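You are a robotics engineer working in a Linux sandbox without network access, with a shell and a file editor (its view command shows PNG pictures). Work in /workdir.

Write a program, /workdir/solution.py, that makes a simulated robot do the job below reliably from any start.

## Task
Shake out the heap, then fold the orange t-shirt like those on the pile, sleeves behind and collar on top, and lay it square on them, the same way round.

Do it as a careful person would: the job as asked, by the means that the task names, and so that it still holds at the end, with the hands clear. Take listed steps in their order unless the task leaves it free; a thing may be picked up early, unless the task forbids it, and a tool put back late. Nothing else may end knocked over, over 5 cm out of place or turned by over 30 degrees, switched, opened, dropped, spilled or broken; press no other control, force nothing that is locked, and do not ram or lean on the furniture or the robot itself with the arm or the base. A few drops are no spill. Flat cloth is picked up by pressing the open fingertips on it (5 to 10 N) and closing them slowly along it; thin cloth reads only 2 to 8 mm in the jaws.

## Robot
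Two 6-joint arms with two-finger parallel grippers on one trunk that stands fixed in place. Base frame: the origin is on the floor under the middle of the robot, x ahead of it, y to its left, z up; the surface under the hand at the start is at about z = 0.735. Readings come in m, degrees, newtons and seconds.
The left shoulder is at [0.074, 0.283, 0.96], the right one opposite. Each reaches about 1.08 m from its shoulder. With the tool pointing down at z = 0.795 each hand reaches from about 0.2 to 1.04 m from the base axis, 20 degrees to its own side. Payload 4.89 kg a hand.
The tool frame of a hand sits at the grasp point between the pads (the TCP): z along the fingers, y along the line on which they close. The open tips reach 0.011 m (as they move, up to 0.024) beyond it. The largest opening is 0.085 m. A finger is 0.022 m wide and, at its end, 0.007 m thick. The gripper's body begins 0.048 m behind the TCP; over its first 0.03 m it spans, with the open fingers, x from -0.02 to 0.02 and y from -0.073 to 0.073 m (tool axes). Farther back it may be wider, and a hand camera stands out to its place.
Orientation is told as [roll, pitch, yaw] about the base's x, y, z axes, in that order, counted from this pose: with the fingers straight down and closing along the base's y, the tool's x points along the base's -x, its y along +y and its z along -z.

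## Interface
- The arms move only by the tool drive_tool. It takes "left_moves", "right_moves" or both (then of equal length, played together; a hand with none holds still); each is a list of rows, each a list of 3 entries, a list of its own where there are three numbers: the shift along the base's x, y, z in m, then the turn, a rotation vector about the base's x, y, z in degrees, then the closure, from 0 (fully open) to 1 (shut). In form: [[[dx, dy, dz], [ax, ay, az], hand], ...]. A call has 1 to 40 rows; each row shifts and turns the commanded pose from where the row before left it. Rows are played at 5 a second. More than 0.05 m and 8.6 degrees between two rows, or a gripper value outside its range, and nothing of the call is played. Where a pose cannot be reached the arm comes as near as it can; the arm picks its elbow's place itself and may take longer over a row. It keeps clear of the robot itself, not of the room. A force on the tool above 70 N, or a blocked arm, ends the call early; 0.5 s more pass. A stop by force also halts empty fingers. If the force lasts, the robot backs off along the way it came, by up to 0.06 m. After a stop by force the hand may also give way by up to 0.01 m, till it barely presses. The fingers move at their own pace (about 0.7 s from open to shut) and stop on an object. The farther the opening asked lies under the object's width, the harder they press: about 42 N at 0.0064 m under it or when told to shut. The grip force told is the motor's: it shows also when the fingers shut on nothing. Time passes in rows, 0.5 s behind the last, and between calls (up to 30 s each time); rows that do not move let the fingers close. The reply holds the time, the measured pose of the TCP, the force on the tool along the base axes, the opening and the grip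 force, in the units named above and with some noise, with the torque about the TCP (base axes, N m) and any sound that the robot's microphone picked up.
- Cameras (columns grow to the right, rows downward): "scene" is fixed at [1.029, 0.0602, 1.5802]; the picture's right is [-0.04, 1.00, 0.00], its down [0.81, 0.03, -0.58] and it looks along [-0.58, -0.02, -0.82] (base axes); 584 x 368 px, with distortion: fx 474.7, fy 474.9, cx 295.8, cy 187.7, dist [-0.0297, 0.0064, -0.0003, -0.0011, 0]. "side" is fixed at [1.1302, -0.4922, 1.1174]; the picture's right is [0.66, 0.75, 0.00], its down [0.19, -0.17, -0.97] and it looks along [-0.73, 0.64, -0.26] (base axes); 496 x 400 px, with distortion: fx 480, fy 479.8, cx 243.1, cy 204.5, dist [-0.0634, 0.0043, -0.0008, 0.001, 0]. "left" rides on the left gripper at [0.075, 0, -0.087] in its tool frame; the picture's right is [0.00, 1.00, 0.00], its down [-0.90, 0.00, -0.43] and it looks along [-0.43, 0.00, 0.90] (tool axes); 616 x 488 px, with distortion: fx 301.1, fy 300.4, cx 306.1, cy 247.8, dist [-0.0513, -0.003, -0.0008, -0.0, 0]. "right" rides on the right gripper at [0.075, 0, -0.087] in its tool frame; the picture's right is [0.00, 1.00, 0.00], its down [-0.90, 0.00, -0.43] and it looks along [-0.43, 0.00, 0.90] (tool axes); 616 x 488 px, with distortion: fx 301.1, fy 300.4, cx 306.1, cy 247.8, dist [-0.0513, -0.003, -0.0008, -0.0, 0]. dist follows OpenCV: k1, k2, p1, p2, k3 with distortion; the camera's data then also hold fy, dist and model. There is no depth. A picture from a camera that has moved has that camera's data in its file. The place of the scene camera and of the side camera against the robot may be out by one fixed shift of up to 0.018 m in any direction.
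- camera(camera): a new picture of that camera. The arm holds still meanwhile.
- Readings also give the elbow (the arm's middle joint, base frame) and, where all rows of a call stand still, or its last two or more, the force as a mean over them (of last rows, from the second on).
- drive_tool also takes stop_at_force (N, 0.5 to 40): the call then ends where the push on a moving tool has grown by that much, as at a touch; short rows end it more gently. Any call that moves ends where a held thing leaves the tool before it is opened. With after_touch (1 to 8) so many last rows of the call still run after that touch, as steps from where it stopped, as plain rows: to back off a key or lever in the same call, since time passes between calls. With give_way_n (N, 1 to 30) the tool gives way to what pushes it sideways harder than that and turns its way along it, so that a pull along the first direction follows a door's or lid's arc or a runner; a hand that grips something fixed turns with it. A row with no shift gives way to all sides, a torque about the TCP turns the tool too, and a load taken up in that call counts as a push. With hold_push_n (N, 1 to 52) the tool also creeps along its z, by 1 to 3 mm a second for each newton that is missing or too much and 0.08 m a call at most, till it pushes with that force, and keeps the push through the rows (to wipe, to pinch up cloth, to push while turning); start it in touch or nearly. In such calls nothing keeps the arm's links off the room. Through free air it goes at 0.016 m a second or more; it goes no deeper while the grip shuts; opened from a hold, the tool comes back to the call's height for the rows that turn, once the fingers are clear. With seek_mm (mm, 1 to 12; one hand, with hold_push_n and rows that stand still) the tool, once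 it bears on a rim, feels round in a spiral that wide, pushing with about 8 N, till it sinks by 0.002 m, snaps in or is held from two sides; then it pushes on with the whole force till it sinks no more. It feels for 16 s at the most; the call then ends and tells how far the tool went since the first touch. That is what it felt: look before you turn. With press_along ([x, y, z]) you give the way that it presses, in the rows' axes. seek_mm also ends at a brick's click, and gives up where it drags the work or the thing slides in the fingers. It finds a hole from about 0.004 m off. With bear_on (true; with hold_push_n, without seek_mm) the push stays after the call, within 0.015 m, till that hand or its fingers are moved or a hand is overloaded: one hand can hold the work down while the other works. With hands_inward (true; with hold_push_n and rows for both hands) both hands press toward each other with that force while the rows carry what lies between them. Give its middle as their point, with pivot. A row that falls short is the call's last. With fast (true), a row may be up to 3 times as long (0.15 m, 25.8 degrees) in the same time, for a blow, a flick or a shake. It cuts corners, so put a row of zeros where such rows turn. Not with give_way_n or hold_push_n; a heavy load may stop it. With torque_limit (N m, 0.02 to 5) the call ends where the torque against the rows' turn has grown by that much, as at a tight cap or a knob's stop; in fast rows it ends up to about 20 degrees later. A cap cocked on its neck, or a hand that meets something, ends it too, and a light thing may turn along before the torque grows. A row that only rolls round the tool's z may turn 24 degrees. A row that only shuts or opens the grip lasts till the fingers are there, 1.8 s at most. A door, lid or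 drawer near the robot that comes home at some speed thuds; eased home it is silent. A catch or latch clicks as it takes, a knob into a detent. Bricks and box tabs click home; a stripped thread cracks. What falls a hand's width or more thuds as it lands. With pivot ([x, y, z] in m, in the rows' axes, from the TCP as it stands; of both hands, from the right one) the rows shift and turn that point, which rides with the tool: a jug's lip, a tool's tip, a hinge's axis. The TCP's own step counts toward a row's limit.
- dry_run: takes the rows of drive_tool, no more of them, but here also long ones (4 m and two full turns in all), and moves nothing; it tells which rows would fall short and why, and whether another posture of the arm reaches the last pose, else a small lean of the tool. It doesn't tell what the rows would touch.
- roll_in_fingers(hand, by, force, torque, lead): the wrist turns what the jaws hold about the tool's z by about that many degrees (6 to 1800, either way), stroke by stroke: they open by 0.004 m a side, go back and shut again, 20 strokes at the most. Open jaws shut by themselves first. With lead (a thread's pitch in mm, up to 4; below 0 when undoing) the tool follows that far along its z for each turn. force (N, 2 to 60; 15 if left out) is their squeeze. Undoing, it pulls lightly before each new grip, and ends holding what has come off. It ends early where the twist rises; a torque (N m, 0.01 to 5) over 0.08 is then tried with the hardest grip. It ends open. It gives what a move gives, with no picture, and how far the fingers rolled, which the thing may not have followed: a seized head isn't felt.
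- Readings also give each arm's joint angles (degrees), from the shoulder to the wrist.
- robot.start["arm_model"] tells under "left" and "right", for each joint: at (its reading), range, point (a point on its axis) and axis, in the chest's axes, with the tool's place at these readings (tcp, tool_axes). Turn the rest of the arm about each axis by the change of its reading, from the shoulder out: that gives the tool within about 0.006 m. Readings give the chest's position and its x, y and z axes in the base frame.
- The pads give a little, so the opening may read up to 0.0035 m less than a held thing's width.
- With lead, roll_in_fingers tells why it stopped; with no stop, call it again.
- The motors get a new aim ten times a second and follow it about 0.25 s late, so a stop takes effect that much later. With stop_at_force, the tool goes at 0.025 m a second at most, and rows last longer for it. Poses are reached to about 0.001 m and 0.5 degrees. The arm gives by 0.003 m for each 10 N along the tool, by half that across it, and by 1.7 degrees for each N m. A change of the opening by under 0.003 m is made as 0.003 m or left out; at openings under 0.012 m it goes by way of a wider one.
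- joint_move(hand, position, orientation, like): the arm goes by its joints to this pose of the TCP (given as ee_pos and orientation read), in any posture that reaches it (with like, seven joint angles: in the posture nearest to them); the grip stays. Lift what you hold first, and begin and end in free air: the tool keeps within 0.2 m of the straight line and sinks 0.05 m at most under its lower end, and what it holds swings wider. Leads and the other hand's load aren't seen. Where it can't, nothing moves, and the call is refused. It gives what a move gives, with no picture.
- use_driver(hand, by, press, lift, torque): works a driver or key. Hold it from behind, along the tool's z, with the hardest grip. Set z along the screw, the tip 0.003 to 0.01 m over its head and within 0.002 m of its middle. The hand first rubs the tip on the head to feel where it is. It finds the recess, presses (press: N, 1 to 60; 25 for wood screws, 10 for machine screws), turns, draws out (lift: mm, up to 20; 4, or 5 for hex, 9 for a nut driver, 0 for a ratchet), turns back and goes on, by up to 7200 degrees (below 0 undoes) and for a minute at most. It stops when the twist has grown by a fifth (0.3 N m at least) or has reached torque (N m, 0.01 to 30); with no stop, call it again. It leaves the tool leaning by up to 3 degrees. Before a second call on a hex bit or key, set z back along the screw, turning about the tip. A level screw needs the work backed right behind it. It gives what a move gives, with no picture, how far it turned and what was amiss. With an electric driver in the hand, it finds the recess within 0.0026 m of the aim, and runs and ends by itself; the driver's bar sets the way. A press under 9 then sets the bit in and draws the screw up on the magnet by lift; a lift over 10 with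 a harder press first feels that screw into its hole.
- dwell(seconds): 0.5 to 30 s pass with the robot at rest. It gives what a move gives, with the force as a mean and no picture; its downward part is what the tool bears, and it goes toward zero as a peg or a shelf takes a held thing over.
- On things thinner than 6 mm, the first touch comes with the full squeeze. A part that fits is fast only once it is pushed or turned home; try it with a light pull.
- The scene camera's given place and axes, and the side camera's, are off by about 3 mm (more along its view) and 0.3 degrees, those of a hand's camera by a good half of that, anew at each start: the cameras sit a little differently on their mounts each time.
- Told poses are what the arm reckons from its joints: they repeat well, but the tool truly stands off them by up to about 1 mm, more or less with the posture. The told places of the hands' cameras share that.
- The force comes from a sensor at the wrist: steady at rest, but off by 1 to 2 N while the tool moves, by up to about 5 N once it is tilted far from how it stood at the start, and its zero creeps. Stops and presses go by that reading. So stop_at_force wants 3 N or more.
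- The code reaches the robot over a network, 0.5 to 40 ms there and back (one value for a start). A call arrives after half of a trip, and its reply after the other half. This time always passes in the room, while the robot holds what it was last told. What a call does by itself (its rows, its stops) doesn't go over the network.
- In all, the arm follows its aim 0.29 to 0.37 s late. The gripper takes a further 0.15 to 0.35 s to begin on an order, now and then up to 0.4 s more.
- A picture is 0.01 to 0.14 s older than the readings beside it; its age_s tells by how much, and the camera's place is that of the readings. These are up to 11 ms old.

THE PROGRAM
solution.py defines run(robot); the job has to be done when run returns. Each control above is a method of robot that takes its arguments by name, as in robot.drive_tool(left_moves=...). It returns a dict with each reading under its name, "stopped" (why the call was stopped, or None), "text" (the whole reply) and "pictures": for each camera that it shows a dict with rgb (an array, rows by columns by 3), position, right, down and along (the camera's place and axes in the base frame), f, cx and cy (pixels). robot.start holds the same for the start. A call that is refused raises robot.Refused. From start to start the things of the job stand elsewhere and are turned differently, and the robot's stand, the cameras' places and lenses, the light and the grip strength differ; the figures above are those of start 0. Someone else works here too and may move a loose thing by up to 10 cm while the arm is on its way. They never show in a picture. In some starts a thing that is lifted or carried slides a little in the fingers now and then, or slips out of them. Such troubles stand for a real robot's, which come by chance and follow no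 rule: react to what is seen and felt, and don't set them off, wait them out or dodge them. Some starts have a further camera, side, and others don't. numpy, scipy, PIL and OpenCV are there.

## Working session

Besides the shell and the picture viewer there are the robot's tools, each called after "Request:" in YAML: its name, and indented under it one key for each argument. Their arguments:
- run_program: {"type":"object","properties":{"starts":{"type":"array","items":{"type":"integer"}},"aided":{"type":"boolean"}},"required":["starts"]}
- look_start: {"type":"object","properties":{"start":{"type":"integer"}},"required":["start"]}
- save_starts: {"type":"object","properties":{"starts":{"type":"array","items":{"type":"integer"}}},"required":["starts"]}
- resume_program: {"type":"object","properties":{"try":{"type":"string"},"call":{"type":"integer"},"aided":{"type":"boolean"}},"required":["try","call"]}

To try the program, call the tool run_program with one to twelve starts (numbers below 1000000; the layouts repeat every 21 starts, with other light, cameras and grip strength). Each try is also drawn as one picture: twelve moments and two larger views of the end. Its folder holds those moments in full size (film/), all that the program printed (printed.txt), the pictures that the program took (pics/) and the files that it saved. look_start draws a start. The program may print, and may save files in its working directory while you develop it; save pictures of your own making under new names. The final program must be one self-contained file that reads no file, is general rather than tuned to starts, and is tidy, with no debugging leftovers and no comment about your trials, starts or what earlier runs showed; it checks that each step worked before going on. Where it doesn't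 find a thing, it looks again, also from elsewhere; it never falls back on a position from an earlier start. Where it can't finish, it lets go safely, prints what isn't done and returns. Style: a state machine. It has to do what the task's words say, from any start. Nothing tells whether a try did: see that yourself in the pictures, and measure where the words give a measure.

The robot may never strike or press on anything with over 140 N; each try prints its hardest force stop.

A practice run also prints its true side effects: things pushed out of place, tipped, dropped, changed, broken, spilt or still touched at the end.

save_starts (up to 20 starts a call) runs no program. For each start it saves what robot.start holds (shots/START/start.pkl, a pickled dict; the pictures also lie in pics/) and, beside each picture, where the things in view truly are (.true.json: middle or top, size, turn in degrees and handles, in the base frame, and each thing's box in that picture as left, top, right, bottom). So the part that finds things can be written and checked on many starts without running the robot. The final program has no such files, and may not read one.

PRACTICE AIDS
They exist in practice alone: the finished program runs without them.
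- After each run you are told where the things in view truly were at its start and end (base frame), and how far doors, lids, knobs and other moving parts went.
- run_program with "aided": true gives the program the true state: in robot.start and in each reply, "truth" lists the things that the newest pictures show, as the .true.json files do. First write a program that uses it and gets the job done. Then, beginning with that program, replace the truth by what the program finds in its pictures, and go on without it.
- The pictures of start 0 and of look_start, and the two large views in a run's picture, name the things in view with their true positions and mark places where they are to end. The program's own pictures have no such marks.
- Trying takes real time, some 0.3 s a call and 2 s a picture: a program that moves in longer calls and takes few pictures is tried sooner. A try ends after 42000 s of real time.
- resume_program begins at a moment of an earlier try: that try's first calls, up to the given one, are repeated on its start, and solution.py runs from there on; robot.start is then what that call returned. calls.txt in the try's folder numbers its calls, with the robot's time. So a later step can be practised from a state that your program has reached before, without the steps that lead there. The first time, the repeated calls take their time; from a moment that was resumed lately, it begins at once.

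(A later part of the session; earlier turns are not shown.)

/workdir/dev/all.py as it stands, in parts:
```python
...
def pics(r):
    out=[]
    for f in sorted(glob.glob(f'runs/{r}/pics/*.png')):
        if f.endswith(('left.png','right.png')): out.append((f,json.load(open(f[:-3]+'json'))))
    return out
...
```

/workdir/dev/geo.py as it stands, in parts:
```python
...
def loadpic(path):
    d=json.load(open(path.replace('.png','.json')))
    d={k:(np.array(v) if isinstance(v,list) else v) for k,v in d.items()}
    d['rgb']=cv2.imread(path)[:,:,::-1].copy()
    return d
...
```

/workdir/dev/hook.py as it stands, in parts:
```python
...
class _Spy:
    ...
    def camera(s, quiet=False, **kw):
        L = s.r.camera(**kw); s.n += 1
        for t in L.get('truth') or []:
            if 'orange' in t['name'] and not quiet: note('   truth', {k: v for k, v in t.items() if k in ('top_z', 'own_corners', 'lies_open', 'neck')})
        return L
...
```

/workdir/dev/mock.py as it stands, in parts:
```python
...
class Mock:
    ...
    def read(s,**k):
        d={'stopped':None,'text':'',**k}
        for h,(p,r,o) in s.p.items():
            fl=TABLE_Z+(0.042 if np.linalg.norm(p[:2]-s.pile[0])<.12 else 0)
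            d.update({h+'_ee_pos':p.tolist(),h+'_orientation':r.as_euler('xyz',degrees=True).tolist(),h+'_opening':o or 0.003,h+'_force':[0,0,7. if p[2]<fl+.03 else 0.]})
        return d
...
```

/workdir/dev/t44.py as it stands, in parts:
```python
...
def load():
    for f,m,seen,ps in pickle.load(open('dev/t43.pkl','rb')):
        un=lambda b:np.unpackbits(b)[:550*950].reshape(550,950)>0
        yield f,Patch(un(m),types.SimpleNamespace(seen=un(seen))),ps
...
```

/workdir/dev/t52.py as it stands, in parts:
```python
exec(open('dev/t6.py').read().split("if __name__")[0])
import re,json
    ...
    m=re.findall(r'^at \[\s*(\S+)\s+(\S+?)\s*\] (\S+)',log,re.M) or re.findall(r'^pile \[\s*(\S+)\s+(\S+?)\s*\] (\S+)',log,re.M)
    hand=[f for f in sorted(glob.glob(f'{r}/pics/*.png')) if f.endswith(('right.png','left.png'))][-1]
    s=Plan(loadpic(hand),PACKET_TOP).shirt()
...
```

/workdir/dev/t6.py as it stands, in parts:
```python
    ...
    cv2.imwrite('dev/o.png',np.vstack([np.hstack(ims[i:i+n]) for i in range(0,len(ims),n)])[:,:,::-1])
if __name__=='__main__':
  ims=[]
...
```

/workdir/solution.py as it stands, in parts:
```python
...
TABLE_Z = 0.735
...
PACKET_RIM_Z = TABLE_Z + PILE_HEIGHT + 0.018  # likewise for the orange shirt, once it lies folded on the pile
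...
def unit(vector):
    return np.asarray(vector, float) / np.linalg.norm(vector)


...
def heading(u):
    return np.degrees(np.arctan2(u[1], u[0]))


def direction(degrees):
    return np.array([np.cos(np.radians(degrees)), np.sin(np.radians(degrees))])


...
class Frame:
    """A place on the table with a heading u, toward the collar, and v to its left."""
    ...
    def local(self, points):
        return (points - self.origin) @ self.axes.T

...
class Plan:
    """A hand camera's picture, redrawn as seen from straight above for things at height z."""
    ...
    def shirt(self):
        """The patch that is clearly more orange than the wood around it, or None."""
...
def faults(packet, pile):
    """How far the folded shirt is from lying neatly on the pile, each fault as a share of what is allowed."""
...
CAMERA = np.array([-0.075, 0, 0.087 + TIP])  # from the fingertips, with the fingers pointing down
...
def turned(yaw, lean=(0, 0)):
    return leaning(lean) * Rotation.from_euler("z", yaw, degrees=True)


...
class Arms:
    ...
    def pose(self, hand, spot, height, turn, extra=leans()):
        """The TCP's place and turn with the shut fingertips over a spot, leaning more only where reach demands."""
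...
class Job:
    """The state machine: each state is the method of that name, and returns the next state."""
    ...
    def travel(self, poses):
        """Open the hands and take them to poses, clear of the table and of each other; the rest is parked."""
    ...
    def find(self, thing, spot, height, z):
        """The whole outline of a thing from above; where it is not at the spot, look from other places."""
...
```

View /workdir/dev/o1.png

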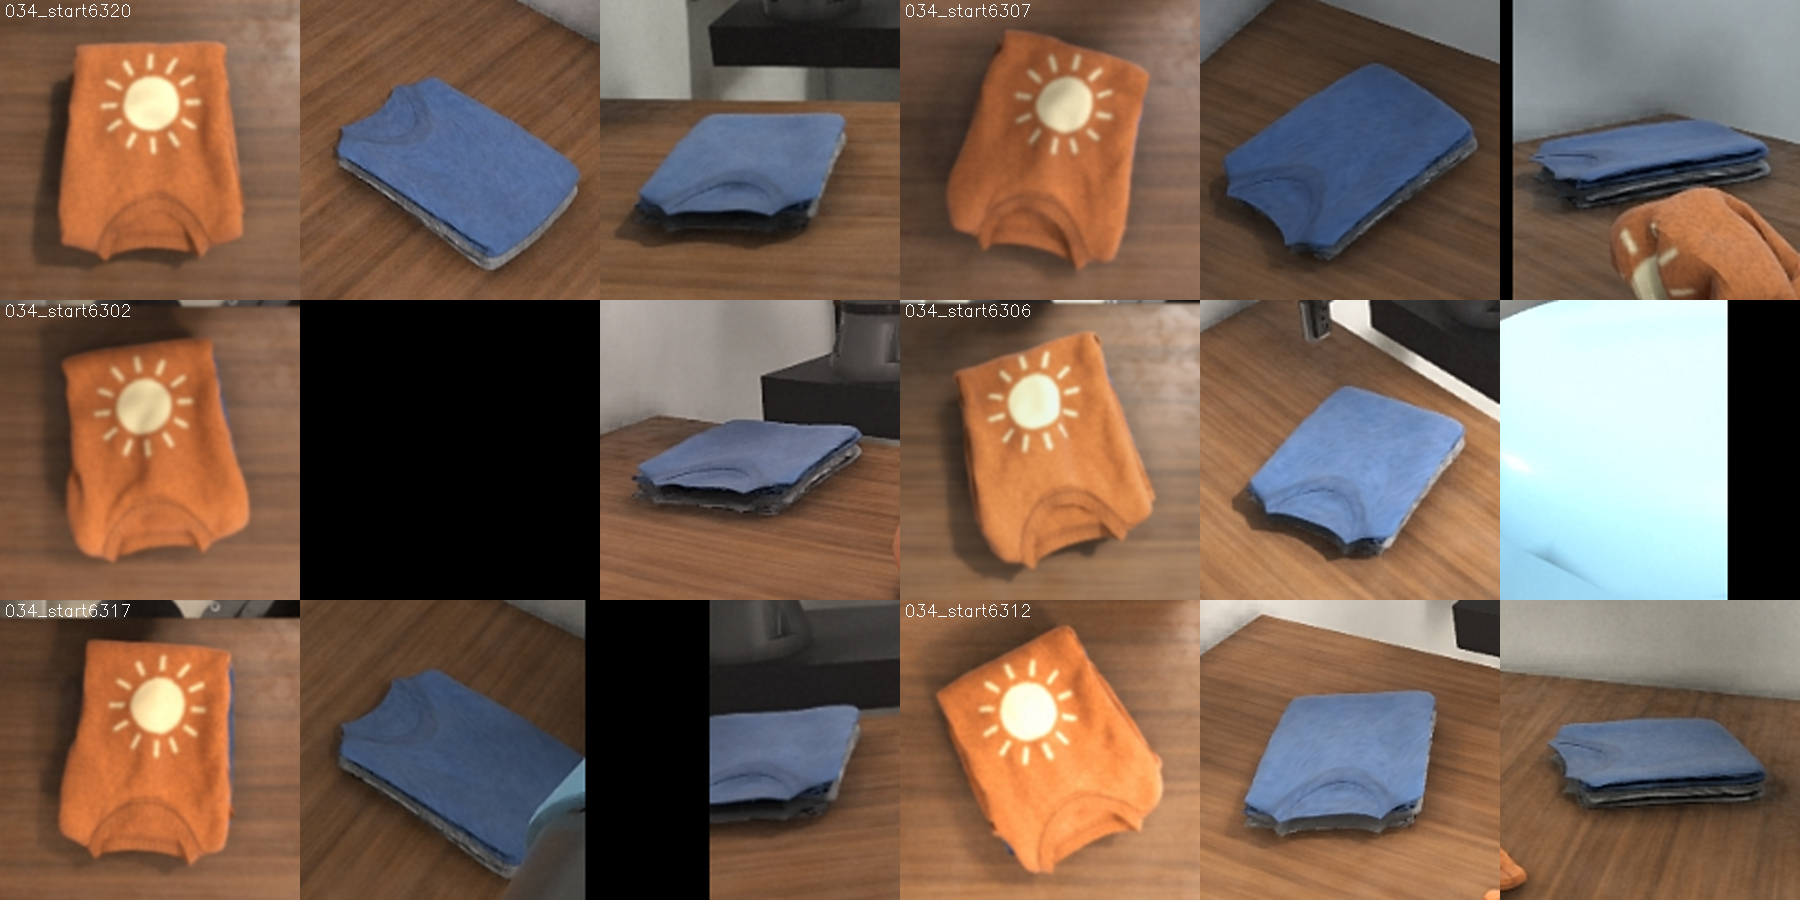

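View /workdir/dev/o2.png

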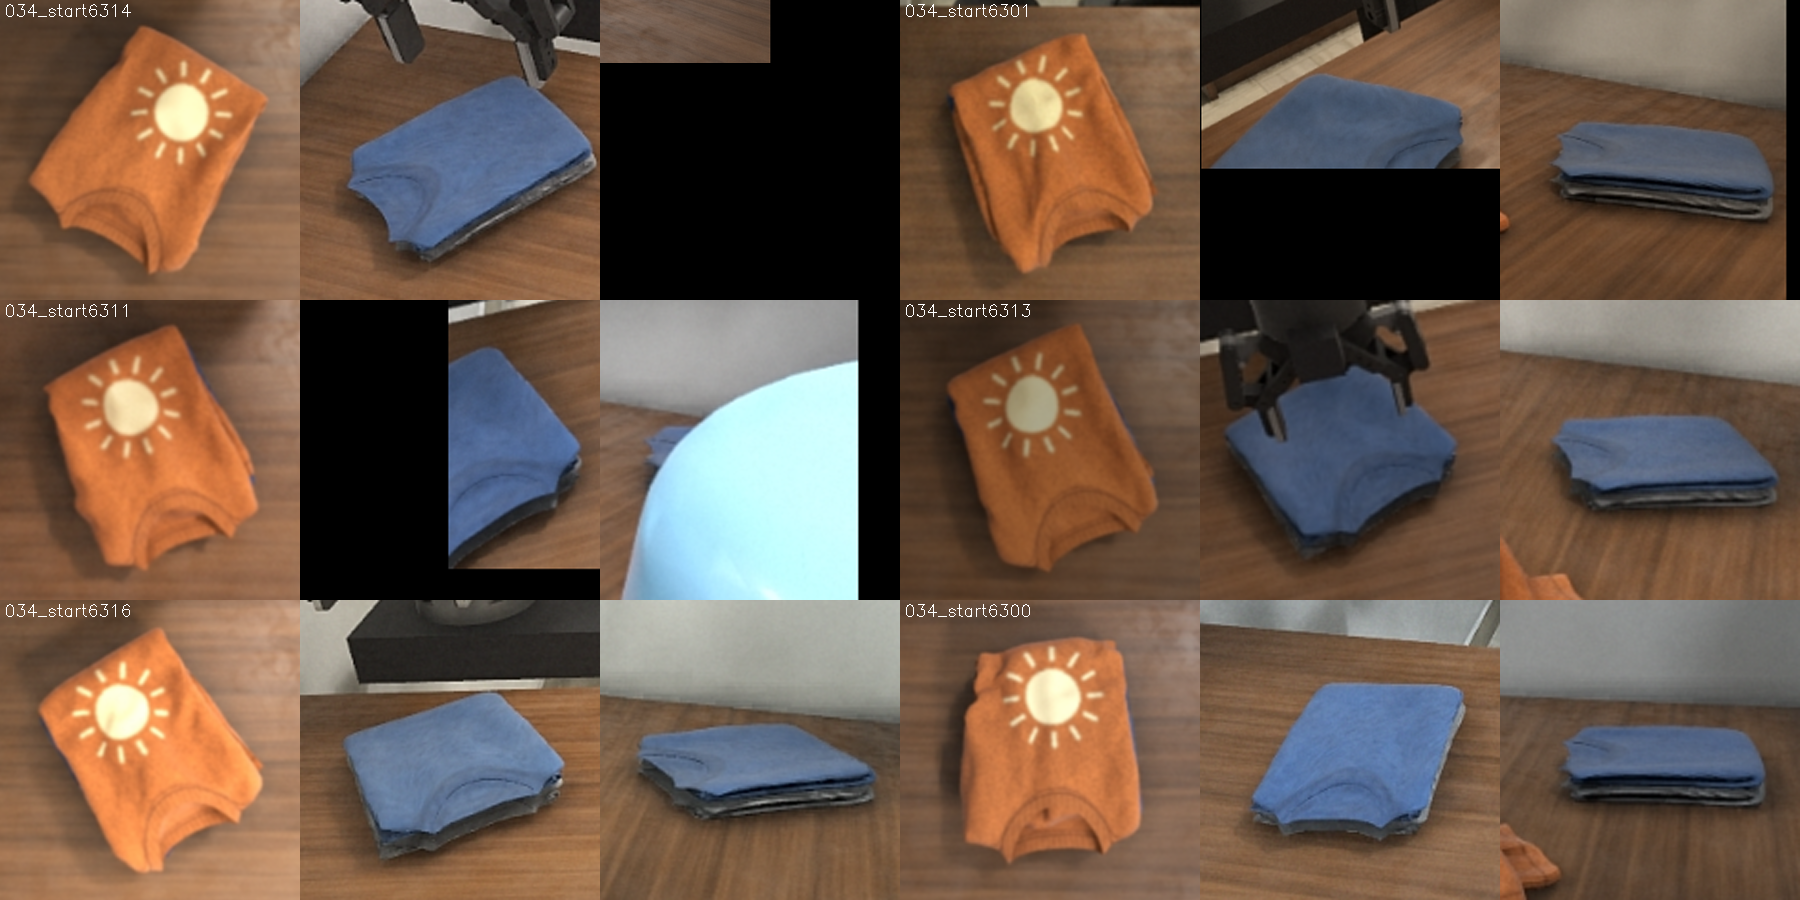

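```bash
cd /workdir && cat dev/t6.py | head -60; cat > dev/meas.py <<'EOF'
# meas.py: measure the last overhead view of each run against the TRUE pile pose (typed in from the run replies)
exec(open('dev/t6.py').read().split("if __name__")[0])
import json,os,importlib.util
spec=importlib.util.spec_from_file_location('sol','/workdir/solution.py'); sol=importlib.util.module_from_spec(spec); sys.modules['sol']=sol; spec.loader.exec_module(sol)
T=json.load(open('dev/truth_piles.json'))
for r in sys.argv[1:]:
    x,y,a=T[r.split('start')[1]]
    fs=sorted(glob.glob(f'runs/{r}/pics/*.png'))
    hand=[f for f in fs if f.endswith(('right.png','left.png'))][-1]
    s=sol.Plan(loadpic(hand),sol.PACKET_RIM_Z).shirt()
    F=sol.Frame((x,y),sol.direction(a+90))
    q=F.local(s.outline); lo,hi=q.min(0),q.max(0); h=sol.FOLDED_SIZE/2
    f=sol.faults(s,F)
    print(r,'size',np.round((hi-lo)*1000),'d',np.round((hi-lo-2*h)*1000),'edges(+out) fold/right',np.round((-lo-h)*1000),'collar/left',np.round((hi-h)*1000),{k[:12]:round(float(v),2) for k,v in f.items()})
EOF
cat > dev/truth_piles.json <<'EOF'
{"6320":[0.515,-0.377,-89],"6307":[0.591,-0.693,-104],"6302":[0.358,-0.414,-82],"6306":[0.371,-0.345,-74],"6317":[0.346,-0.361,-94],"6312":[0.439,-0.522,-65],"6314":[0.411,-0.433,-122],"6301":[0.414,-0.33,-68],"6311":[0.409,-0.495,-66],"6313":[0.418,-0.387,-66],"6316":[0.383,-0.368,-57],"6300":[0.527,-0.364,-86]}
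EOF
python3 dev/meas.py $(ls runs | grep ^034); python3 -c "
from PIL import Image
print(Image.open('runs/034_start6320/film.png').size, Image.open('runs/034_start6320/film/11_132s.png').size)"
```

```text
import sys,glob,time; sys.path.insert(0,'dev')
from geo import loadpic
exec(open('src/a_head.py').read()+open('src/b_see.py').read())
PILE_Z=TABLE_Z+PILE_HEIGHT; PILE_TOP=PILE_RIM_Z; PACKET_TOP=PACKET_RIM_Z
def show(plan,pts=(),patch=None,c=None,R=0.2,S=300,lines=()):
    im=plan.rgb.copy(); im[~plan.seen]*=0.5; im=im.astype(np.uint8)
    c=patch.centre if c is None else c
    k=S/(2*R); M=np.array([[CELL*k,0,(ORIGIN[1]-c[1]+R)*k],[0,CELL*k,(ORIGIN[0]-c[0]+R)*k]])
    im=cv2.warpAffine(im,M,(S,S),flags=cv2.INTER_CUBIC); px=lambda p:(int(round((p[1]-c[1]+R)*k)),int(round((p[0]-c[0]+R)*k)))
    if patch is not None:
        for p in patch.outline[::2]: cv2.circle(im,px(p),0,(0,255,0),-1)
    for l in lines: cv2.polylines(im,[np.array([px(p) for p in l])],True,(255,255,0),1)
    for p,col in pts: cv2.circle(im,px(p),2,col,-1)
    return im
def sheet(ims,n):
    while len(ims)%n: ims.append(ims[0]*0)
    cv2.imwrite('dev/o.png',np.vstack([np.hstack(ims[i:i+n]) for i in range(0,len(ims),n)])[:,:,::-1])
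if __name__=='__main__':
  ims=[]
  for s in range(21,31):
    fs=sorted(glob.glob(f'runs/009_start{s}/pics/*.png')); t=time.time()
    L=Plan(loadpic(fs[-4]),TABLE_Z); R=Plan(loadpic(fs[-3]),TABLE_Z)
    print(s,R.edge(0,(-0.5,-0.05),(0.55,0.12)),L.edge(0,(-0.2,0.15),(0.55,0.12)),L.edge(1,(0.42,0.8),(0.1,0.75)),[None if p is None else (p.centre.round(3),round(p.area,4),p.whole) for p in (L.shirt(),R.shirt())])
    pl=Plan(loadpic(fs[-1])); p=pl.shirt()
    tr=[l for l in open(f'runs/009_start{s}/printed.txt') if l.startswith('cam')][-1]; tr=eval(tr[tr.index('{'):])
    a=np.array(tr['own_corners'][2][:2]); b=np.array(tr['own_corners'][3][:2]); u=unit(b-a); v=left_of(u)
    ims.append(show(pl,[(q,(0,255,255)) for q in p.corners()]+[(a,(255,0,0)),(b,(255,0,0)),(a-0.01*u-0.012*v,(0,0,255)),(b+0.014*u,(0,0,255))],p,R=0.17,S=340))
  print(time.time()-t)
  sheet(ims,5)
034_start6300 size [231. 190.] d [2. 1.] edges(+out) fold/right [-2. 11.] collar/left [ 4. -9.] {'its size and': 0.44, 'the pile sho': 0.0, 'cloth sticki': 0.45, 'its squarene': 0.71, 'its front be': 0.35}
034_start6301 size [220. 182.] d [-9. -7.] edges(+out) fold/right [-11.  -2.] collar/left [ 2. -6.] {'its size and': 0.52, 'the pile sho': 0.0, 'cloth sticki': 0.4, 'its squarene': 0.58, 'its front be': 0.19}
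034_start6302 size [226. 193.] d [-3.  4.] edges(+out) fold/right [-10.   6.] collar/left [ 7. -2.] {'its size and': 0.44, 'the pile sho': 0.0, 'cloth sticki': 0.82, 'its squarene': 0.77, 'its front be': 0.01}
034_start6306 size [229. 188.] d [ 0. -1.] edges(+out) fold/right [2. 3.] collar/left [-2. -4.] {'its size and': 0.22, 'the pile sho': 0.0, 'cloth sticki': 0.53, 'its squarene': 0.75, 'its front be': 0.08}
034_start6307 size [234. 195.] d [5. 6.] edges(+out) fold/right [ 2. 10.] collar/left [ 4. -4.] {'its size and': 0.42, 'the pile sho': 0.0, 'cloth sticki': 0.63, 'its squarene': 0.74, 'its front be': 0.2}
034_start6311 size [234. 190.] d [5. 1.] edges(+out) fold/right [-6.  7.] collar/left [11. -6.] {'its size and': 0.44, 'the pile sho': 0.0, 'cloth sticki': 0.79, 'its squarene': 0.78, 'its front be': 0.04}
034_start6312 size [233. 193.] d [4. 4.] edges(+out) fold/right [-1.  0.] collar/left [5. 4.] {'its size and': 0.21, 'the pile sho': 0.0, 'cloth sticki': 0.81, 'its squarene': 0.74, 'its front be': 0.2}
034_start6313 size [231. 186.] d [ 2. -3.] edges(+out) fold/right [-3.  0.] collar/left [ 5. -4.] {'its size and': 0.19, 'the pile sho': 0.0, 'cloth sticki': 0.68, 'its squarene': 0.74, 'its front be': 0.12}
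034_start6314 size [234. 191.] d [5. 2.] edges(+out) fold/right [-5. -1.] collar/left [11.  3.] {'its size and': 0.44, 'the pile sho': 0.0, 'cloth sticki': 0.67, 'its squarene': 0.76, 'its front be': 0.39}
034_start6316 size [224. 184.] d [-5. -5.] edges(+out) fold/right [-1. -7.] collar/left [-4.  2.] {'its size and': 0.32, 'the pile sho': 0.0, 'cloth sticki': 0.59, 'its squarene': 0.73, 'its front be': 0.16}
034_start6317 size [234. 184.] d [ 5. -5.] edges(+out) fold/right [-4.  4.] collar/left [ 9. -9.] {'its size and': 0.44, 'the pile sho': 0.0, 'cloth sticki': 0.81, 'its squarene': 0.74, 'its front be': 0.29}
034_start6320 size [229. 196.] d [0. 7.] edges(+out) fold/right [-6.  5.] collar/left [7. 3.] {'its size and': 0.33, 'the pile sho': 0.0, 'cloth sticki': 0.62, 'its squarene': 0.67, 'its front be': 0.12}
(1280, 1000) (640, 400)
```

View /workdir/runs/034_start6320/film.png

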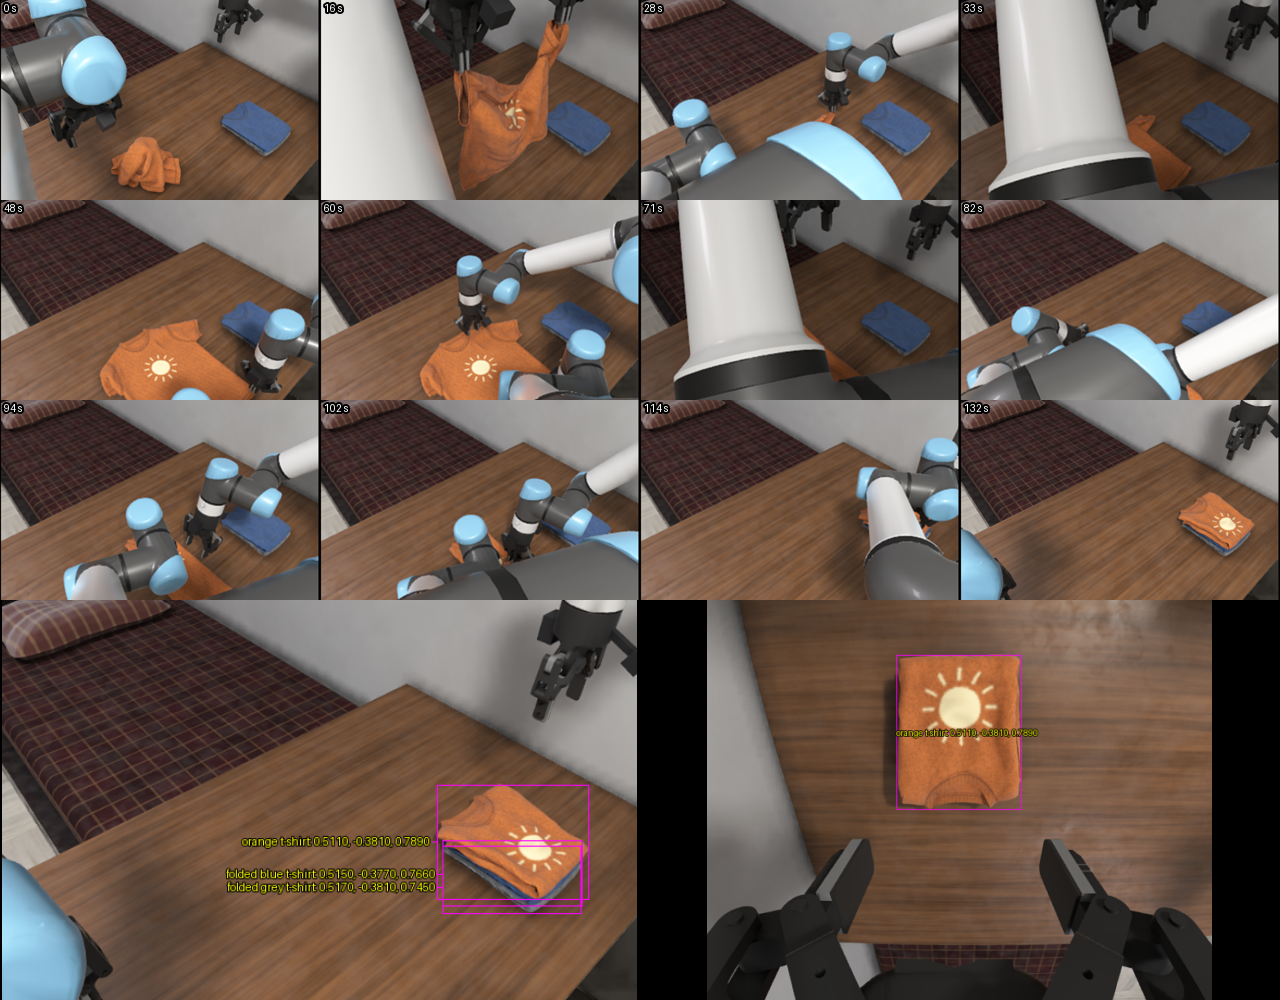

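```bash
cd /workdir && python3 - <<'EOF'
import cv2,glob,numpy as np
ims=[]
for r in sorted(glob.glob('runs/034_*')):
    im=cv2.imread(sorted(glob.glob(r+'/film/*.png'))[-1])
    f=im.astype(float)+4
    m=((np.log(f[...,2])-np.log(f[...,0])>0.95)&(f[...,2]>130)).astype(np.uint8)
    m=cv2.morphologyEx(m,cv2.MORPH_OPEN,np.ones((5,5)))
    n,l,st,c=cv2.connectedComponentsWithStats(m)
    if n>1:
        k=1+np.argmax(st[1:,4]); cx,cy=c[k].astype(int); h=int(max(st[k,2],st[k,3])*0.8)+10
    else: cx,cy,h=320,200,200
    big=cv2.copyMakeBorder(im,400,400,400,400,0)
    o=cv2.resize(big[cy+400-h:cy+400+h,cx+400-h:cx+400+h],(400,400),interpolation=cv2.INTER_CUBIC)
    cv2.putText(o,r[-4:],(4,18),0,0.6,(255,255,255),2); ims.append(o)
cv2.imwrite('dev/o1.png',np.vstack([np.hstack(ims[i:i+4]) for i in range(0,12,4)]))
EOF
cat dev/seq.py; python3 dev/seq.py 034_start6312; cat runs/034_start6312/printed.txt
```

```text
# seq.py run [first]: all inspection plan views of a run
exec(open('dev/t6.py').read().split("if __name__")[0])
import re,json,os
ims=[]; S=int(os.environ.get('S',330)); r=sys.argv[1]; first=int(sys.argv[2]) if len(sys.argv)>2 else 6
for f in sorted(glob.glob(f'runs/{r}/pics/*.png')):
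    n=int(f.split('/')[-1][:3])
    if not f.endswith(('left.png','right.png')) or n<first: continue
    j=json.load(open(f[:-3]+'json'))
    if j['position'][2]<1.2 or j['along'][2]>-0.9: continue
    pl=Plan(loadpic(f),TABLE_Z+0.004); s=pl.shirt()
    if not s: continue
    h=fit_hem(s); pts=[(c,(0,255,255)) for c in s.corners()]
    im=show(pl,pts,c=s.centre,R=0.33,S=S,lines=[h.origin+h.shape[:,:2]@np.vstack([h.u,h.v])] if h else [])
    cv2.putText(im,f'{n} A{s.area:.3f} c{s.centre.round(2)}',(4,16),0,0.5,(255,255,255),1); ims.append(im)
sheet(ims,5)
The folded shirt is not neat enough, going by cloth sticking out.
The shirt lies folded on the pile.
```

View /workdir/dev/o1.png

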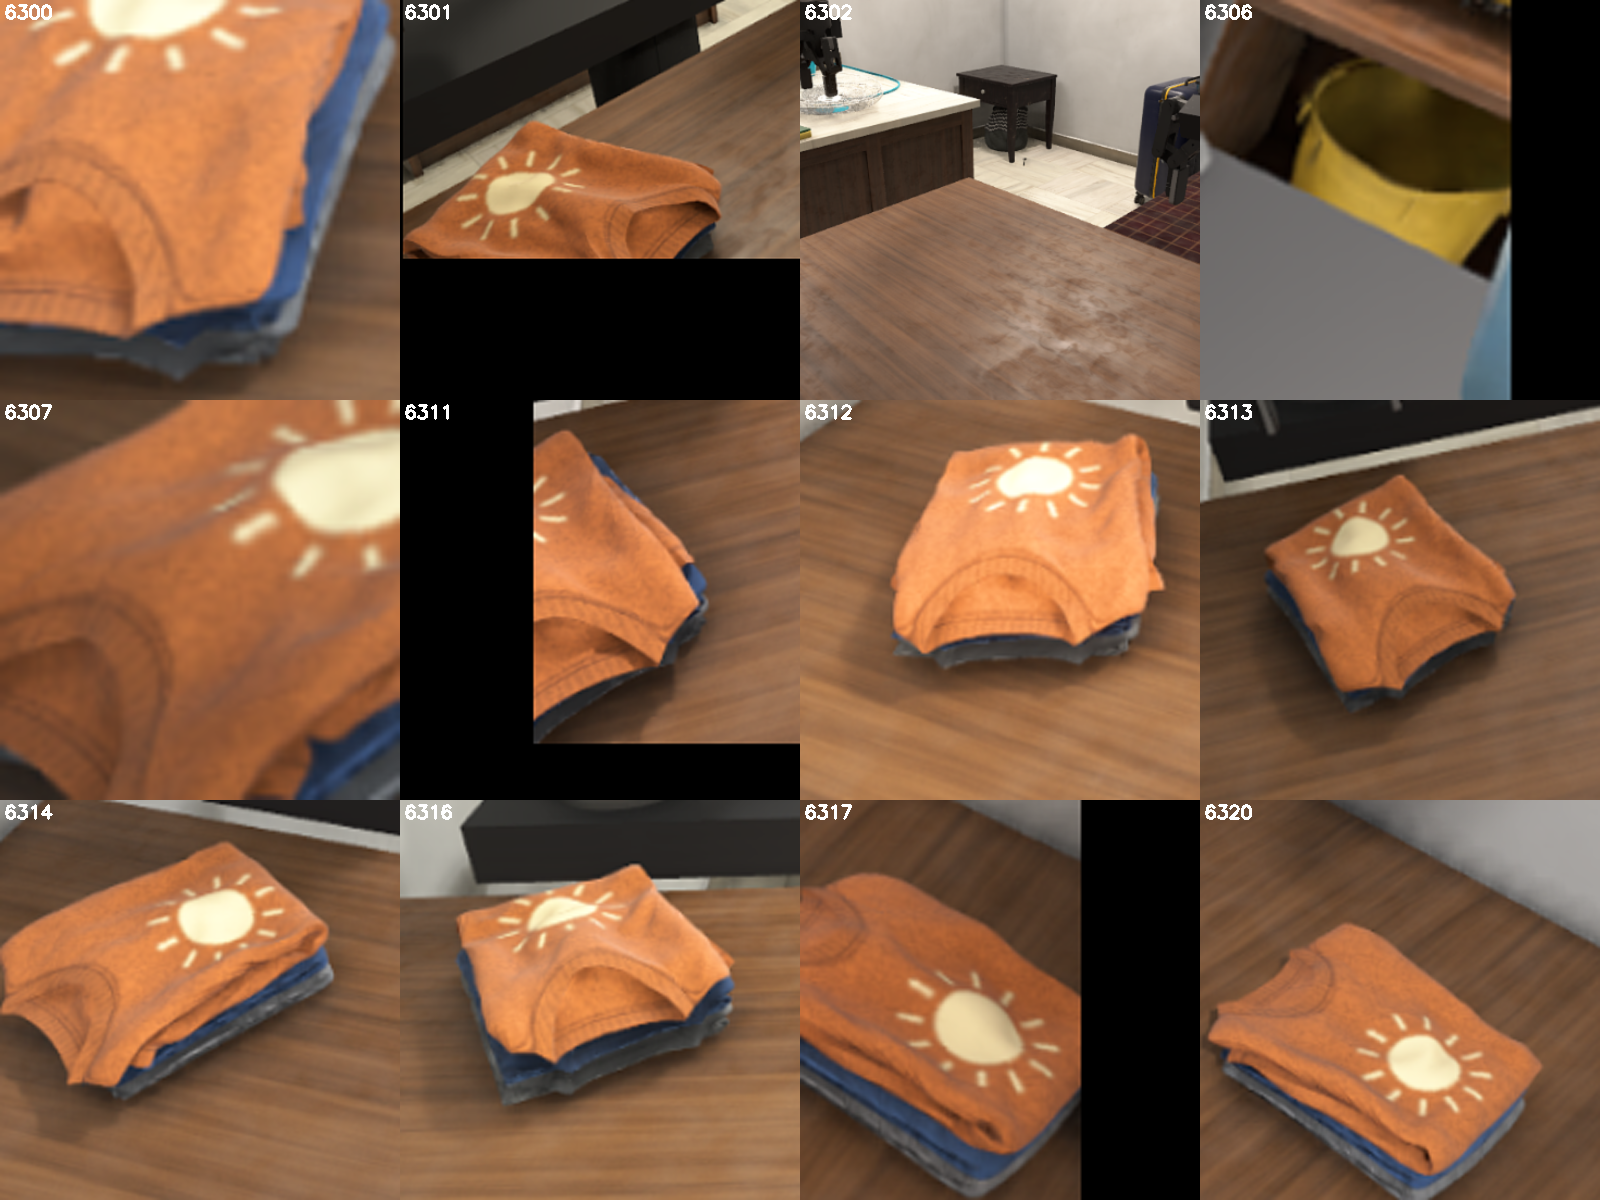

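View /workdir/dev/o.png

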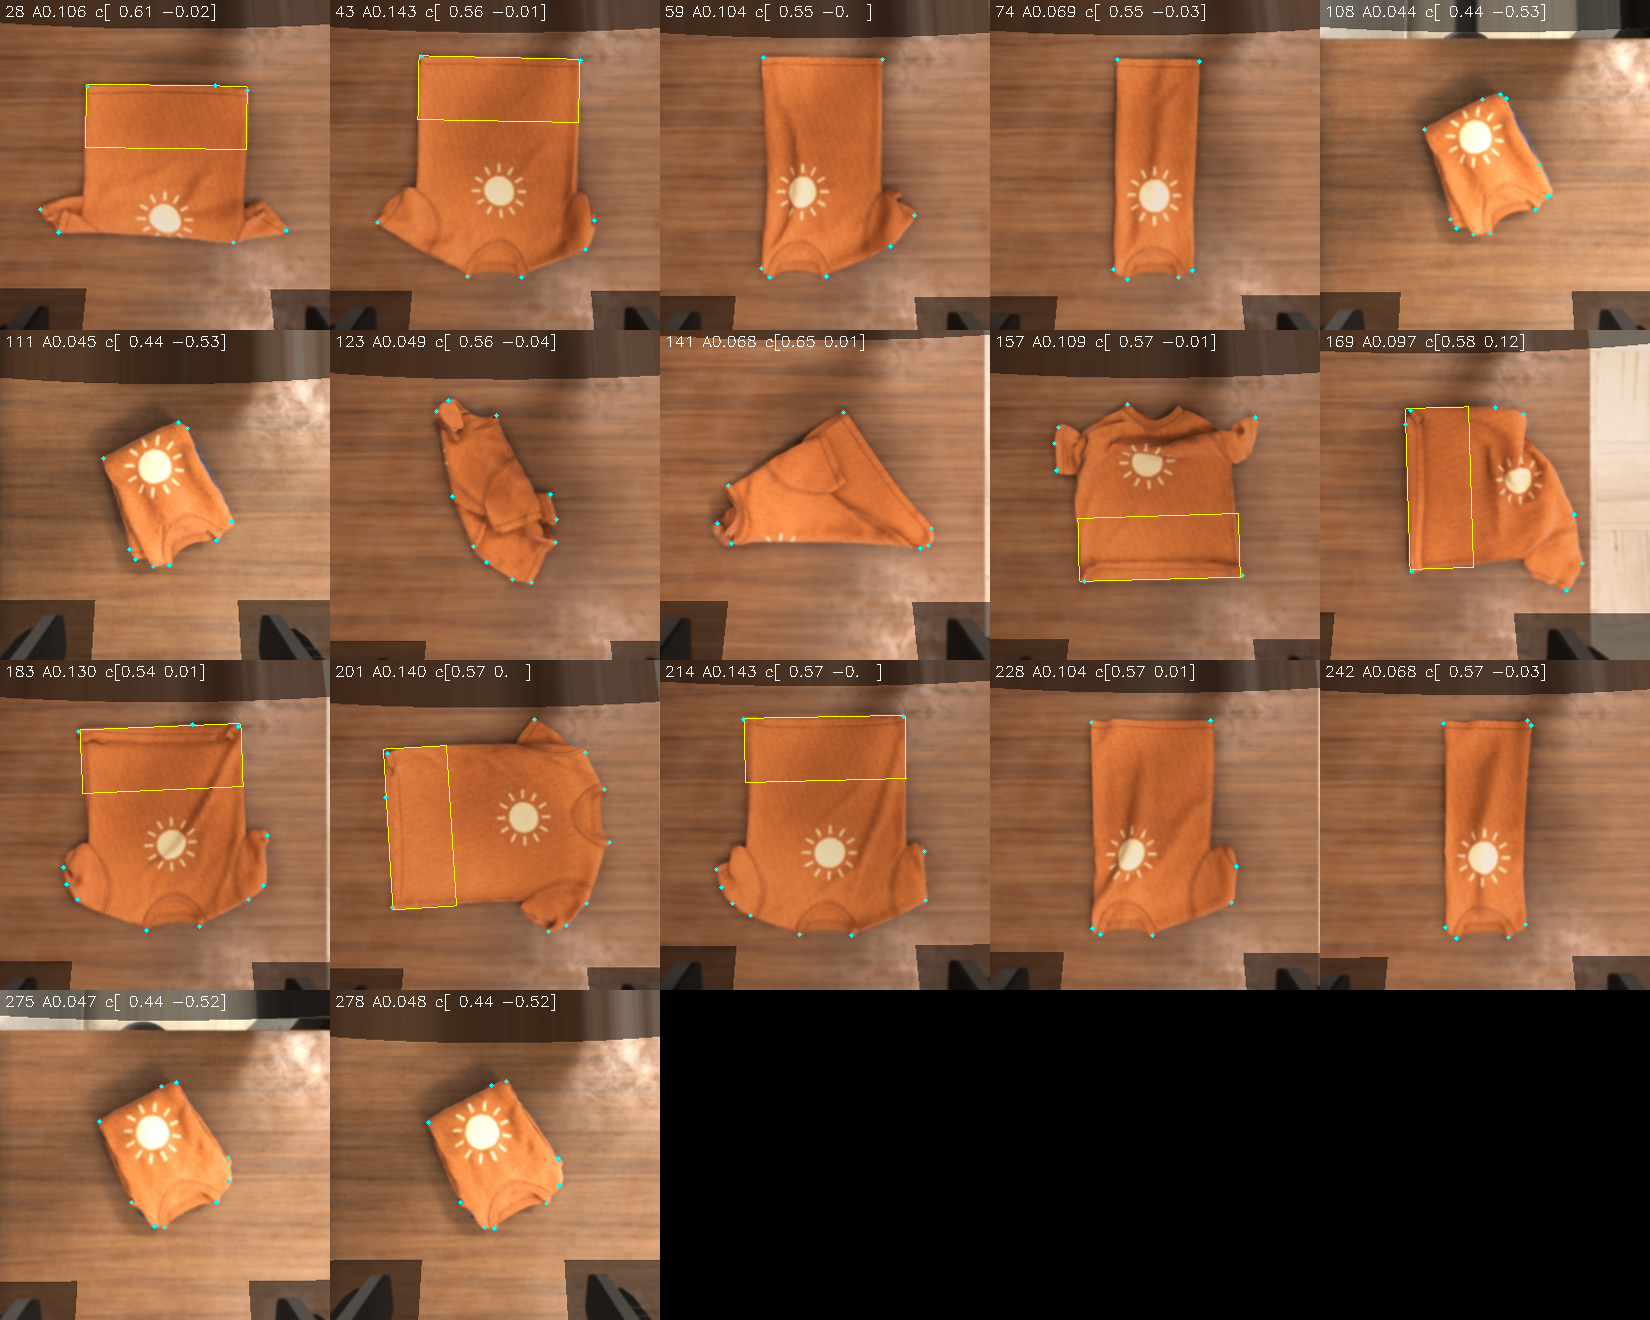

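```bash
cd /workdir && ls dev dev/*.py | head -120 | tr '\n' ' '; echo; cat dev/hook.py; echo ----; cat dev/all.py | head -40; echo ---; tail -15 runs/031_start*/log.txt | cut -c1-420 | head -80
```

```text
dev/all.py dev/base.py dev/crop.py dev/e1.py dev/e2.py dev/e3.py dev/e4.py dev/e5.py dev/e6.py dev/e7.py dev/e8.py dev/e9.py dev/fin.py dev/geo.py dev/hang.py dev/hook.py dev/meas.py dev/mock.py dev/mont.py dev/ov.py dev/piles.py dev/pk.py dev/prof.py dev/s1.py dev/seq.py dev/sheet.py dev/sides.py dev/st.py dev/sum.py dev/t1.py dev/t10.py dev/t11.py dev/t2.py dev/t20.py dev/t21.py dev/t22.py dev/t23.py dev/t24.py dev/t25.py dev/t26.py dev/t27.py dev/t3.py dev/t30.py dev/t31.py dev/t4.py dev/t40.py dev/t41.py dev/t42.py dev/t43.py dev/t44.py dev/t45.py dev/t5.py dev/t50.py dev/t51.py dev/t52.py dev/t6.py dev/t7.py dev/t8.py dev/t9.py dev/tab.py dev/v1.py dev/v2.py dev/v3.py dev/x0.py dev/x1.py dev/x2.py dev/x3.py dev/x4.py dev/xr.py dev/xs.py  dev: all.py base.py crop.py e1.py e2.py e3.py e4.py e5.py e6.py e7.py e8.py e9.py fin.py final.sh geo.py hang.py hook.py last.sh lg.sh meas.py mk.sh mock.py mont.py o.png o1.png o2.png ov.py piles.py pk.py prof.py rs.sh s1.py seq.py sheet.py sheet_left.png sheet_right.png sheet_scene.png sheet_side.png sides.py src_v1 src_v2 src_v3 src_v4 st.py sum.py t1.py t10.py t11.py 


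# ---- development only
import time as _time, pickle as _pickle
np.set_printoptions(precision=3, suppress=True, linewidth=200)
_log = open('log.txt', 'a')
def note(*a):
    print(*[round(float(x), 4) if isinstance(x, (float, np.floating)) else x for x in a], file=_log, flush=True)
class _Spy:
    def __init__(s, r):
        s.r = r; s.start = r.start; s.Refused = r.Refused; s.n = 0
    def drive_tool(s, **kw):
        t = _time.time(); L = s.r.drive_tool(**kw); s.n += 1
        hs = [h for h in HANDS if h + '_moves' in kw]
        extra = [l for l in L['text'].split('\n') if ':' not in l[:22] and 'joints allow' not in l]
        note(' #%d t=%.1f r%.0f' % (s.n, L['clock'], _time.time() - t), *[f"{h[0]}{np.array(L[h+'_ee_pos'])}{np.round(L[h+'_orientation']).astype(int)} Fz{L[h+'_force'][2]} o{L[h+'_opening']*1000:.1f} g{L[h+'_gripper_force']:.0f}" for h in hs], L['stopped'] or '', *extra)
        if SNAP and any(kw[h + '_moves'][-1][2] == 1 for h in hs) and L[hs[0] + '_ee_pos'][2] > 0.764:
            s.snap()
        return L
    def snap(s):
        for c in ('side', 'scene'):
            if c in s.start['pictures'] or c == 'scene': s.camera(camera=c, quiet=True)
    def camera(s, quiet=False, **kw):
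        L = s.r.camera(**kw); s.n += 1
        for t in L.get('truth') or []:
            if 'orange' in t['name'] and not quiet: note('   truth', {k: v for k, v in t.items() if k in ('top_z', 'own_corners', 'lies_open', 'neck')})
        return L
    def dry_run(s, **kw):
        L = s.r.dry_run(**kw); s.n += 1
        if 'fall short' in L['text']: note('   dry', L['text'][:260].replace('\n', ' | '))
        return L
    def __getattr__(s, k): return getattr(s.r, k)
SNAP = True
PILE_Z=TABLE_Z+PILE_HEIGHT; PILE_TOP=PILE_RIM_Z; PACKET_TOP=PACKET_RIM_Z
def _wrap(name, before=None, after=None):
    f = getattr(Job, name)
    def g(job, *a, **k):
        if before: before(job)
        try: r = f(job, *a, **k)
        except Trouble as e:
            if before: note('!!', e)
            raise
        if after: after(job, r)
        return r
    setattr(Job, name, g)
for _s in State:
    if _s is not State.END: _wrap(_s.name.lower(), before=lambda job, n=_s.name: note('==', n))
_wrap('survey', after=lambda j, r: note('edges', 0, 0, j.arms.wall_y, 'lane', j.hem_x, j.lane_y, 'pile', j.pile.origin, heading(j.pile.u)))
_wrap('find_pile', after=lambda j, r: note('pile', j.pile.origin, heading(j.pile.u), j.pile.error))
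_wrap('pick', after=lambda j, r: note('option', r))
_wrap('follow_pile', after=lambda j, r: note('follow', r, j.pile.origin, heading(j.pile.u)))
_wrap('return_pile', after=lambda j, r: note('returned', j.pile.origin, heading(j.pile.u), j.pile.error))
_wrap('next_on_table', after=lambda j, r: note(r.name, 'area', j.shirt.area, 'error', j.fit.error, j.fit.origin, heading(j.fit.u)))
_faults = faults
def faults(packet, pile):
    f = _faults(packet, pile); low, high = np.percentile(packet.shape(pile)[:, :2], [0.5, 99.5], axis=0); v = np.array(list(f.values()))
    note('at', pile.origin, heading(pile.u))
    note('packet', np.c_[low, high].ravel(), high - low, 'fill', packet.area / np.prod(high - low), 'misfit', v[0] * 0.022, 'out', v[2] * 0.015)
    note('faults', v); return f
def run(robot):
    spy = _Spy(robot); job = Job(spy); job.first = State.SURVEY
    if 'setup' in globals(): setup(job)
    job.run(job.first); spy.snap()
----
# all.py run...: every (flat, half, strip, packet) series of the runs with grips and profiles
exec(open('dev/t6.py').read().split("if __name__")[0])
import re,json,os
np.set_printoptions(linewidth=250); S=int(os.environ.get('S',240)); ims=[]
def prof(s,o,u,xs):
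    q=(s.points-o)@np.column_stack([u,left_of(u)])
    return np.round([[ (f(q[np.abs(q[:,0]-x)<0.004,1])*1000 if (np.abs(q[:,0]-x)<0.004).any() else 0) for x in xs] for f in (np.max,np.min)]).astype(int)
def pics(r):
    out=[]
    for f in sorted(glob.glob(f'runs/{r}/pics/*.png')):
        if f.endswith(('left.png','right.png')): out.append((f,json.load(open(f[:-3]+'json'))))
    return out
for r in sys.argv[1:]:
    log=open(f'runs/{r}/log.txt').read(); P=[f for f,j in pics(r) if j['position'][2]>1.19 and j['along'][2]<-0.9 and int(f.split('/')[-1][:3])>15]
    Z={f:j['position'][2] for f,j in pics(r)}
    ats=re.findall(r'^at \[\s*(\S+)\s+(\S+?)\s*\] (\S+)',log,re.M); outs=re.findall(r'^packet .* out (\S+)',log,re.M)
    stacks=[s for s in log.split('== STACK')[1:] if '== PAT' in s]; got={}; n=0
    for f in P:
        pl=Plan(loadpic(f),TABLE_Z+0.004); s=pl.shirt()
        if not s or not s.whole or n>=len(ats): continue
        p=np.array([float(ats[n][0]),float(ats[n][1])]); u=direction(float(ats[n][2]))
        if distance(s.centre,p)<0.05 and Z[f]<1.28:
            pl=Plan(loadpic(f),PACKET_TOP); s=pl.shirt(); pk=prof(s,p,u,[-.095,-.03,0,.03,.055,.075])
            L=[l for l in stacks[n][:stacks[n].index('follow')].split('\n') if l.startswith(' #')]
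            g='/'.join(re.findall(r' o([\d.]+)',L[-1]))
            im=show(pl,c=p,R=0.16,S=S,lines=[p+PILE[:,:2]@np.vstack([u,left_of(u)])]); cv2.putText(im,f'{r[-9:]} {outs[n]}',(4,16),0,0.5,(255,255,255),1)
            print(r[-9:].ljust(9),g,outs[n].ljust(6),*strip,'|',*pk); ims+=[got.get(k,im*0) for k in range(3)]+[im]; got={}; n+=1; continue
        if s.print_spot() is None: continue
        k=0 if s.area>0.12 else 1 if s.area>0.095 else 2
        if s.area>0.06:
            fit=fit_whole(s,(FLAT,HALF_FOLDED,STRIP)[k],s.print_spot())
            if fit.error<0.008:
                got[k]=show(pl,c=fit.at(-0.215,0),R=0.26,S=S,lines=[fit.origin+fit.shape[:,:2]@np.vstack([fit.u,fit.v])])
                if k==2: strip=prof(s,fit.origin,fit.u,[-.03,-.07,-.13,-.22,-.32,-.415])
sheet(ims,8)
---
 #31 t=156.1 r34 r[ 0.399 -0.405  0.9  ][0 0 9] Fz-0.9 o50.0 g0 
 #33 t=160.0 r10 l[ 0.326 -0.199  0.916][  0 -45 -81] Fz1.6 o84.8 g0 r[ 0.52  -0.379  1.08 ][0 0 0] Fz-0.9 o84.8 g0 
 #34 t=161.1 r2 l[ 0.326 -0.2    0.857][  0 -45 -81] Fz1.5 o84.8 g0 
TOP wipe 0.833 [0.48, -0.393, 0.737]
== INSPECT
 #36 t=164.8 r5 l[0.521 0.378 1.084][0 0 0] Fz0.0 o84.8 g0 r[ 0.453 -0.412  1.236][ 0 12  0] Fz-1.0 o84.8 g0 
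OFF [array([ 0.001, -0.002,  0.005]), array([0.   , 0.001, 0.001])]
   truth {'top_z': 0.833, 'own_corners': [[0.44, -0.382, 0.778], [0.452, -0.466, 0.778], [0.468, -0.407, 0.778], [0.463, -0.417, 0.791]], 'lies_open': 0.24, 'neck': [0.48, -0.393, 0.737]}
== CHECK
 #39 t=166.5 r2 l[0.521 0.379 1.083][0 0 0] Fz0.4 o84.8 g0 r[ 0.446 -0.412  1.136][ 0 12  0] Fz-0.2 o84.8 g0 
   truth {'top_z': 0.833, 'own_corners': [[0.44, -0.382, 0.778], [0.452, -0.466, 0.778], [0.468, -0.407, 0.778], [0.463, -0.417, 0.791]], 'lies_open': 0.24, 'neck': [0.48, -0.393, 0.737]}
at [ 0.36  -0.413] 9.2373
packet [-0.052  0.132 -0.096  0.095] [0.185 0.191] fill 0.8352 misfit 0.0621 out 0.0175 [ 0.388 -0.402] None
faults [2.483 1.168 0.845 0.634]
== TAKE_BACK
```

```bash
cd /workdir && for r in runs/02[6-9]_* runs/03[013]_*; do [ -f $r/log.txt ] || continue; echo -n "$(basename $r) "; awk '/== CHECK/{c=1} c&&/truth/{match($0,/top_z.: [0-9.]+/); printf "%s ", substr($0,RSTART+8,RLENGTH-8); c=0} END{print ""}' $r/log.txt; done; grep -h "^TOP" runs/0[23]*/log.txt | cut -c1-30 | head -80 | column -c 200; cat $(ls shots/0/pics/*scene*.true.json | head -1) 2>/dev/null | head -60
```

```text
026_start2249 0.814 
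027_start2249 0.83 
028_start2249 0.829 
029_start2249 0.826 
030_start2249 
031_start2249 0.833 
033_start12 0.811 0.812 
033_start4200 0.81 0.813 
033_start4203 0.813 
033_start4205 0.812 
033_start4206 0.816 0.811 
033_start4208 0.813 
033_start4209 0.812 0.81 
033_start4210 0.812 
033_start4211 0.811 
033_start4214 0.81 0.809 
033_start4216 0.814 
033_start4217 0.814 0.815 
{"time_s": 0.0, "things": [{"name": "orange t-shirt", "centre": [0.716, -0.04, 0.767], "corners": [[0.82, 0.024, 0.738], [0.774, 0.057, 0.739], [0.595, -0.079, 0.743], [0.665, -0.135, 0.737]], "top_z": 0.846, "own_corners": [[0.717, 0.039, 0.736], [0.72, -0.033, 0.736], [0.614, -0.082, 0.736], [0.797, 0.009, 0.736]], "lies_open": 0.21, "neck": [0.687, -0.122, 0.74], "box": [194, 246, 300, 369]}, {"name": "folded blue t-shirt", "centre": [0.527, -0.364, 0.766], "size": [0.189, 0.229, 0.021], "yaw": -86.0, "tilt": 0, "foot_top_z": [0.756, 0.777], "box": [38, 163, 142, 258]}, {"name": "folded grey t-shirt", "centre": [0.532, -0.366, 0.745], "size": [0.189, 0.229, 0.021], "yaw": -87.0, "tilt": 0, "foot_top_z": [0.733, 0.757], "box": [41, 171, 144, 261]}]}bash: column: command not found
```

```bash
cd /workdir && cp solution.py dev/final_034.py && tail -4 runs/034_start6316/calls.txt | cut -c1-200; tail -3 runs/034_start6301/calls.txt | cut -c1-200; cat > dev/probe.py <<'EOF'


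def run(robot):
    job = Job(robot)
    def tell(reply):
        for t in reply.get("truth") or []:
            print(t)
    tell(robot.camera(camera="right"))
    job.find_pile = None
    shirt = job.find(Plan.shirt, np.array([0.42, -0.36]), 0.5, PACKET_RIM_Z)
    tell(robot.camera(camera="right"))
    # low oblique views with the left camera
    for dx, dy in ((0.0, 0.27), (0.27, 0.12)):
        try:
            away = np.array([dx, dy])
            turn = turned(heading(-away), -35 * unit(away))
            cam = np.array([*(shirt.centre + away), TABLE_Z + 0.19])
            tip = cam - turn.apply(CAMERA)
            tip[2] = max(tip[2], TABLE_Z + 0.13)
            job.travel({"left": job.arms.pose("left", tip[:2], tip[2] - TABLE_Z, turn)})
            robot.camera(camera="left")
        except Exception as e:
            print("skip", e)
EOF
cat dev/final_034.py dev/probe.py > solution.py; python3 -m py_compile solution.py
```

```text
81 130.0 s drive_tool
82 130.0 s camera
83 130.2 s dry_run
84 131.5 s drive_tool
84 132.1 s camera
85 132.3 s dry_run
86 133.6 s drive_tool
```

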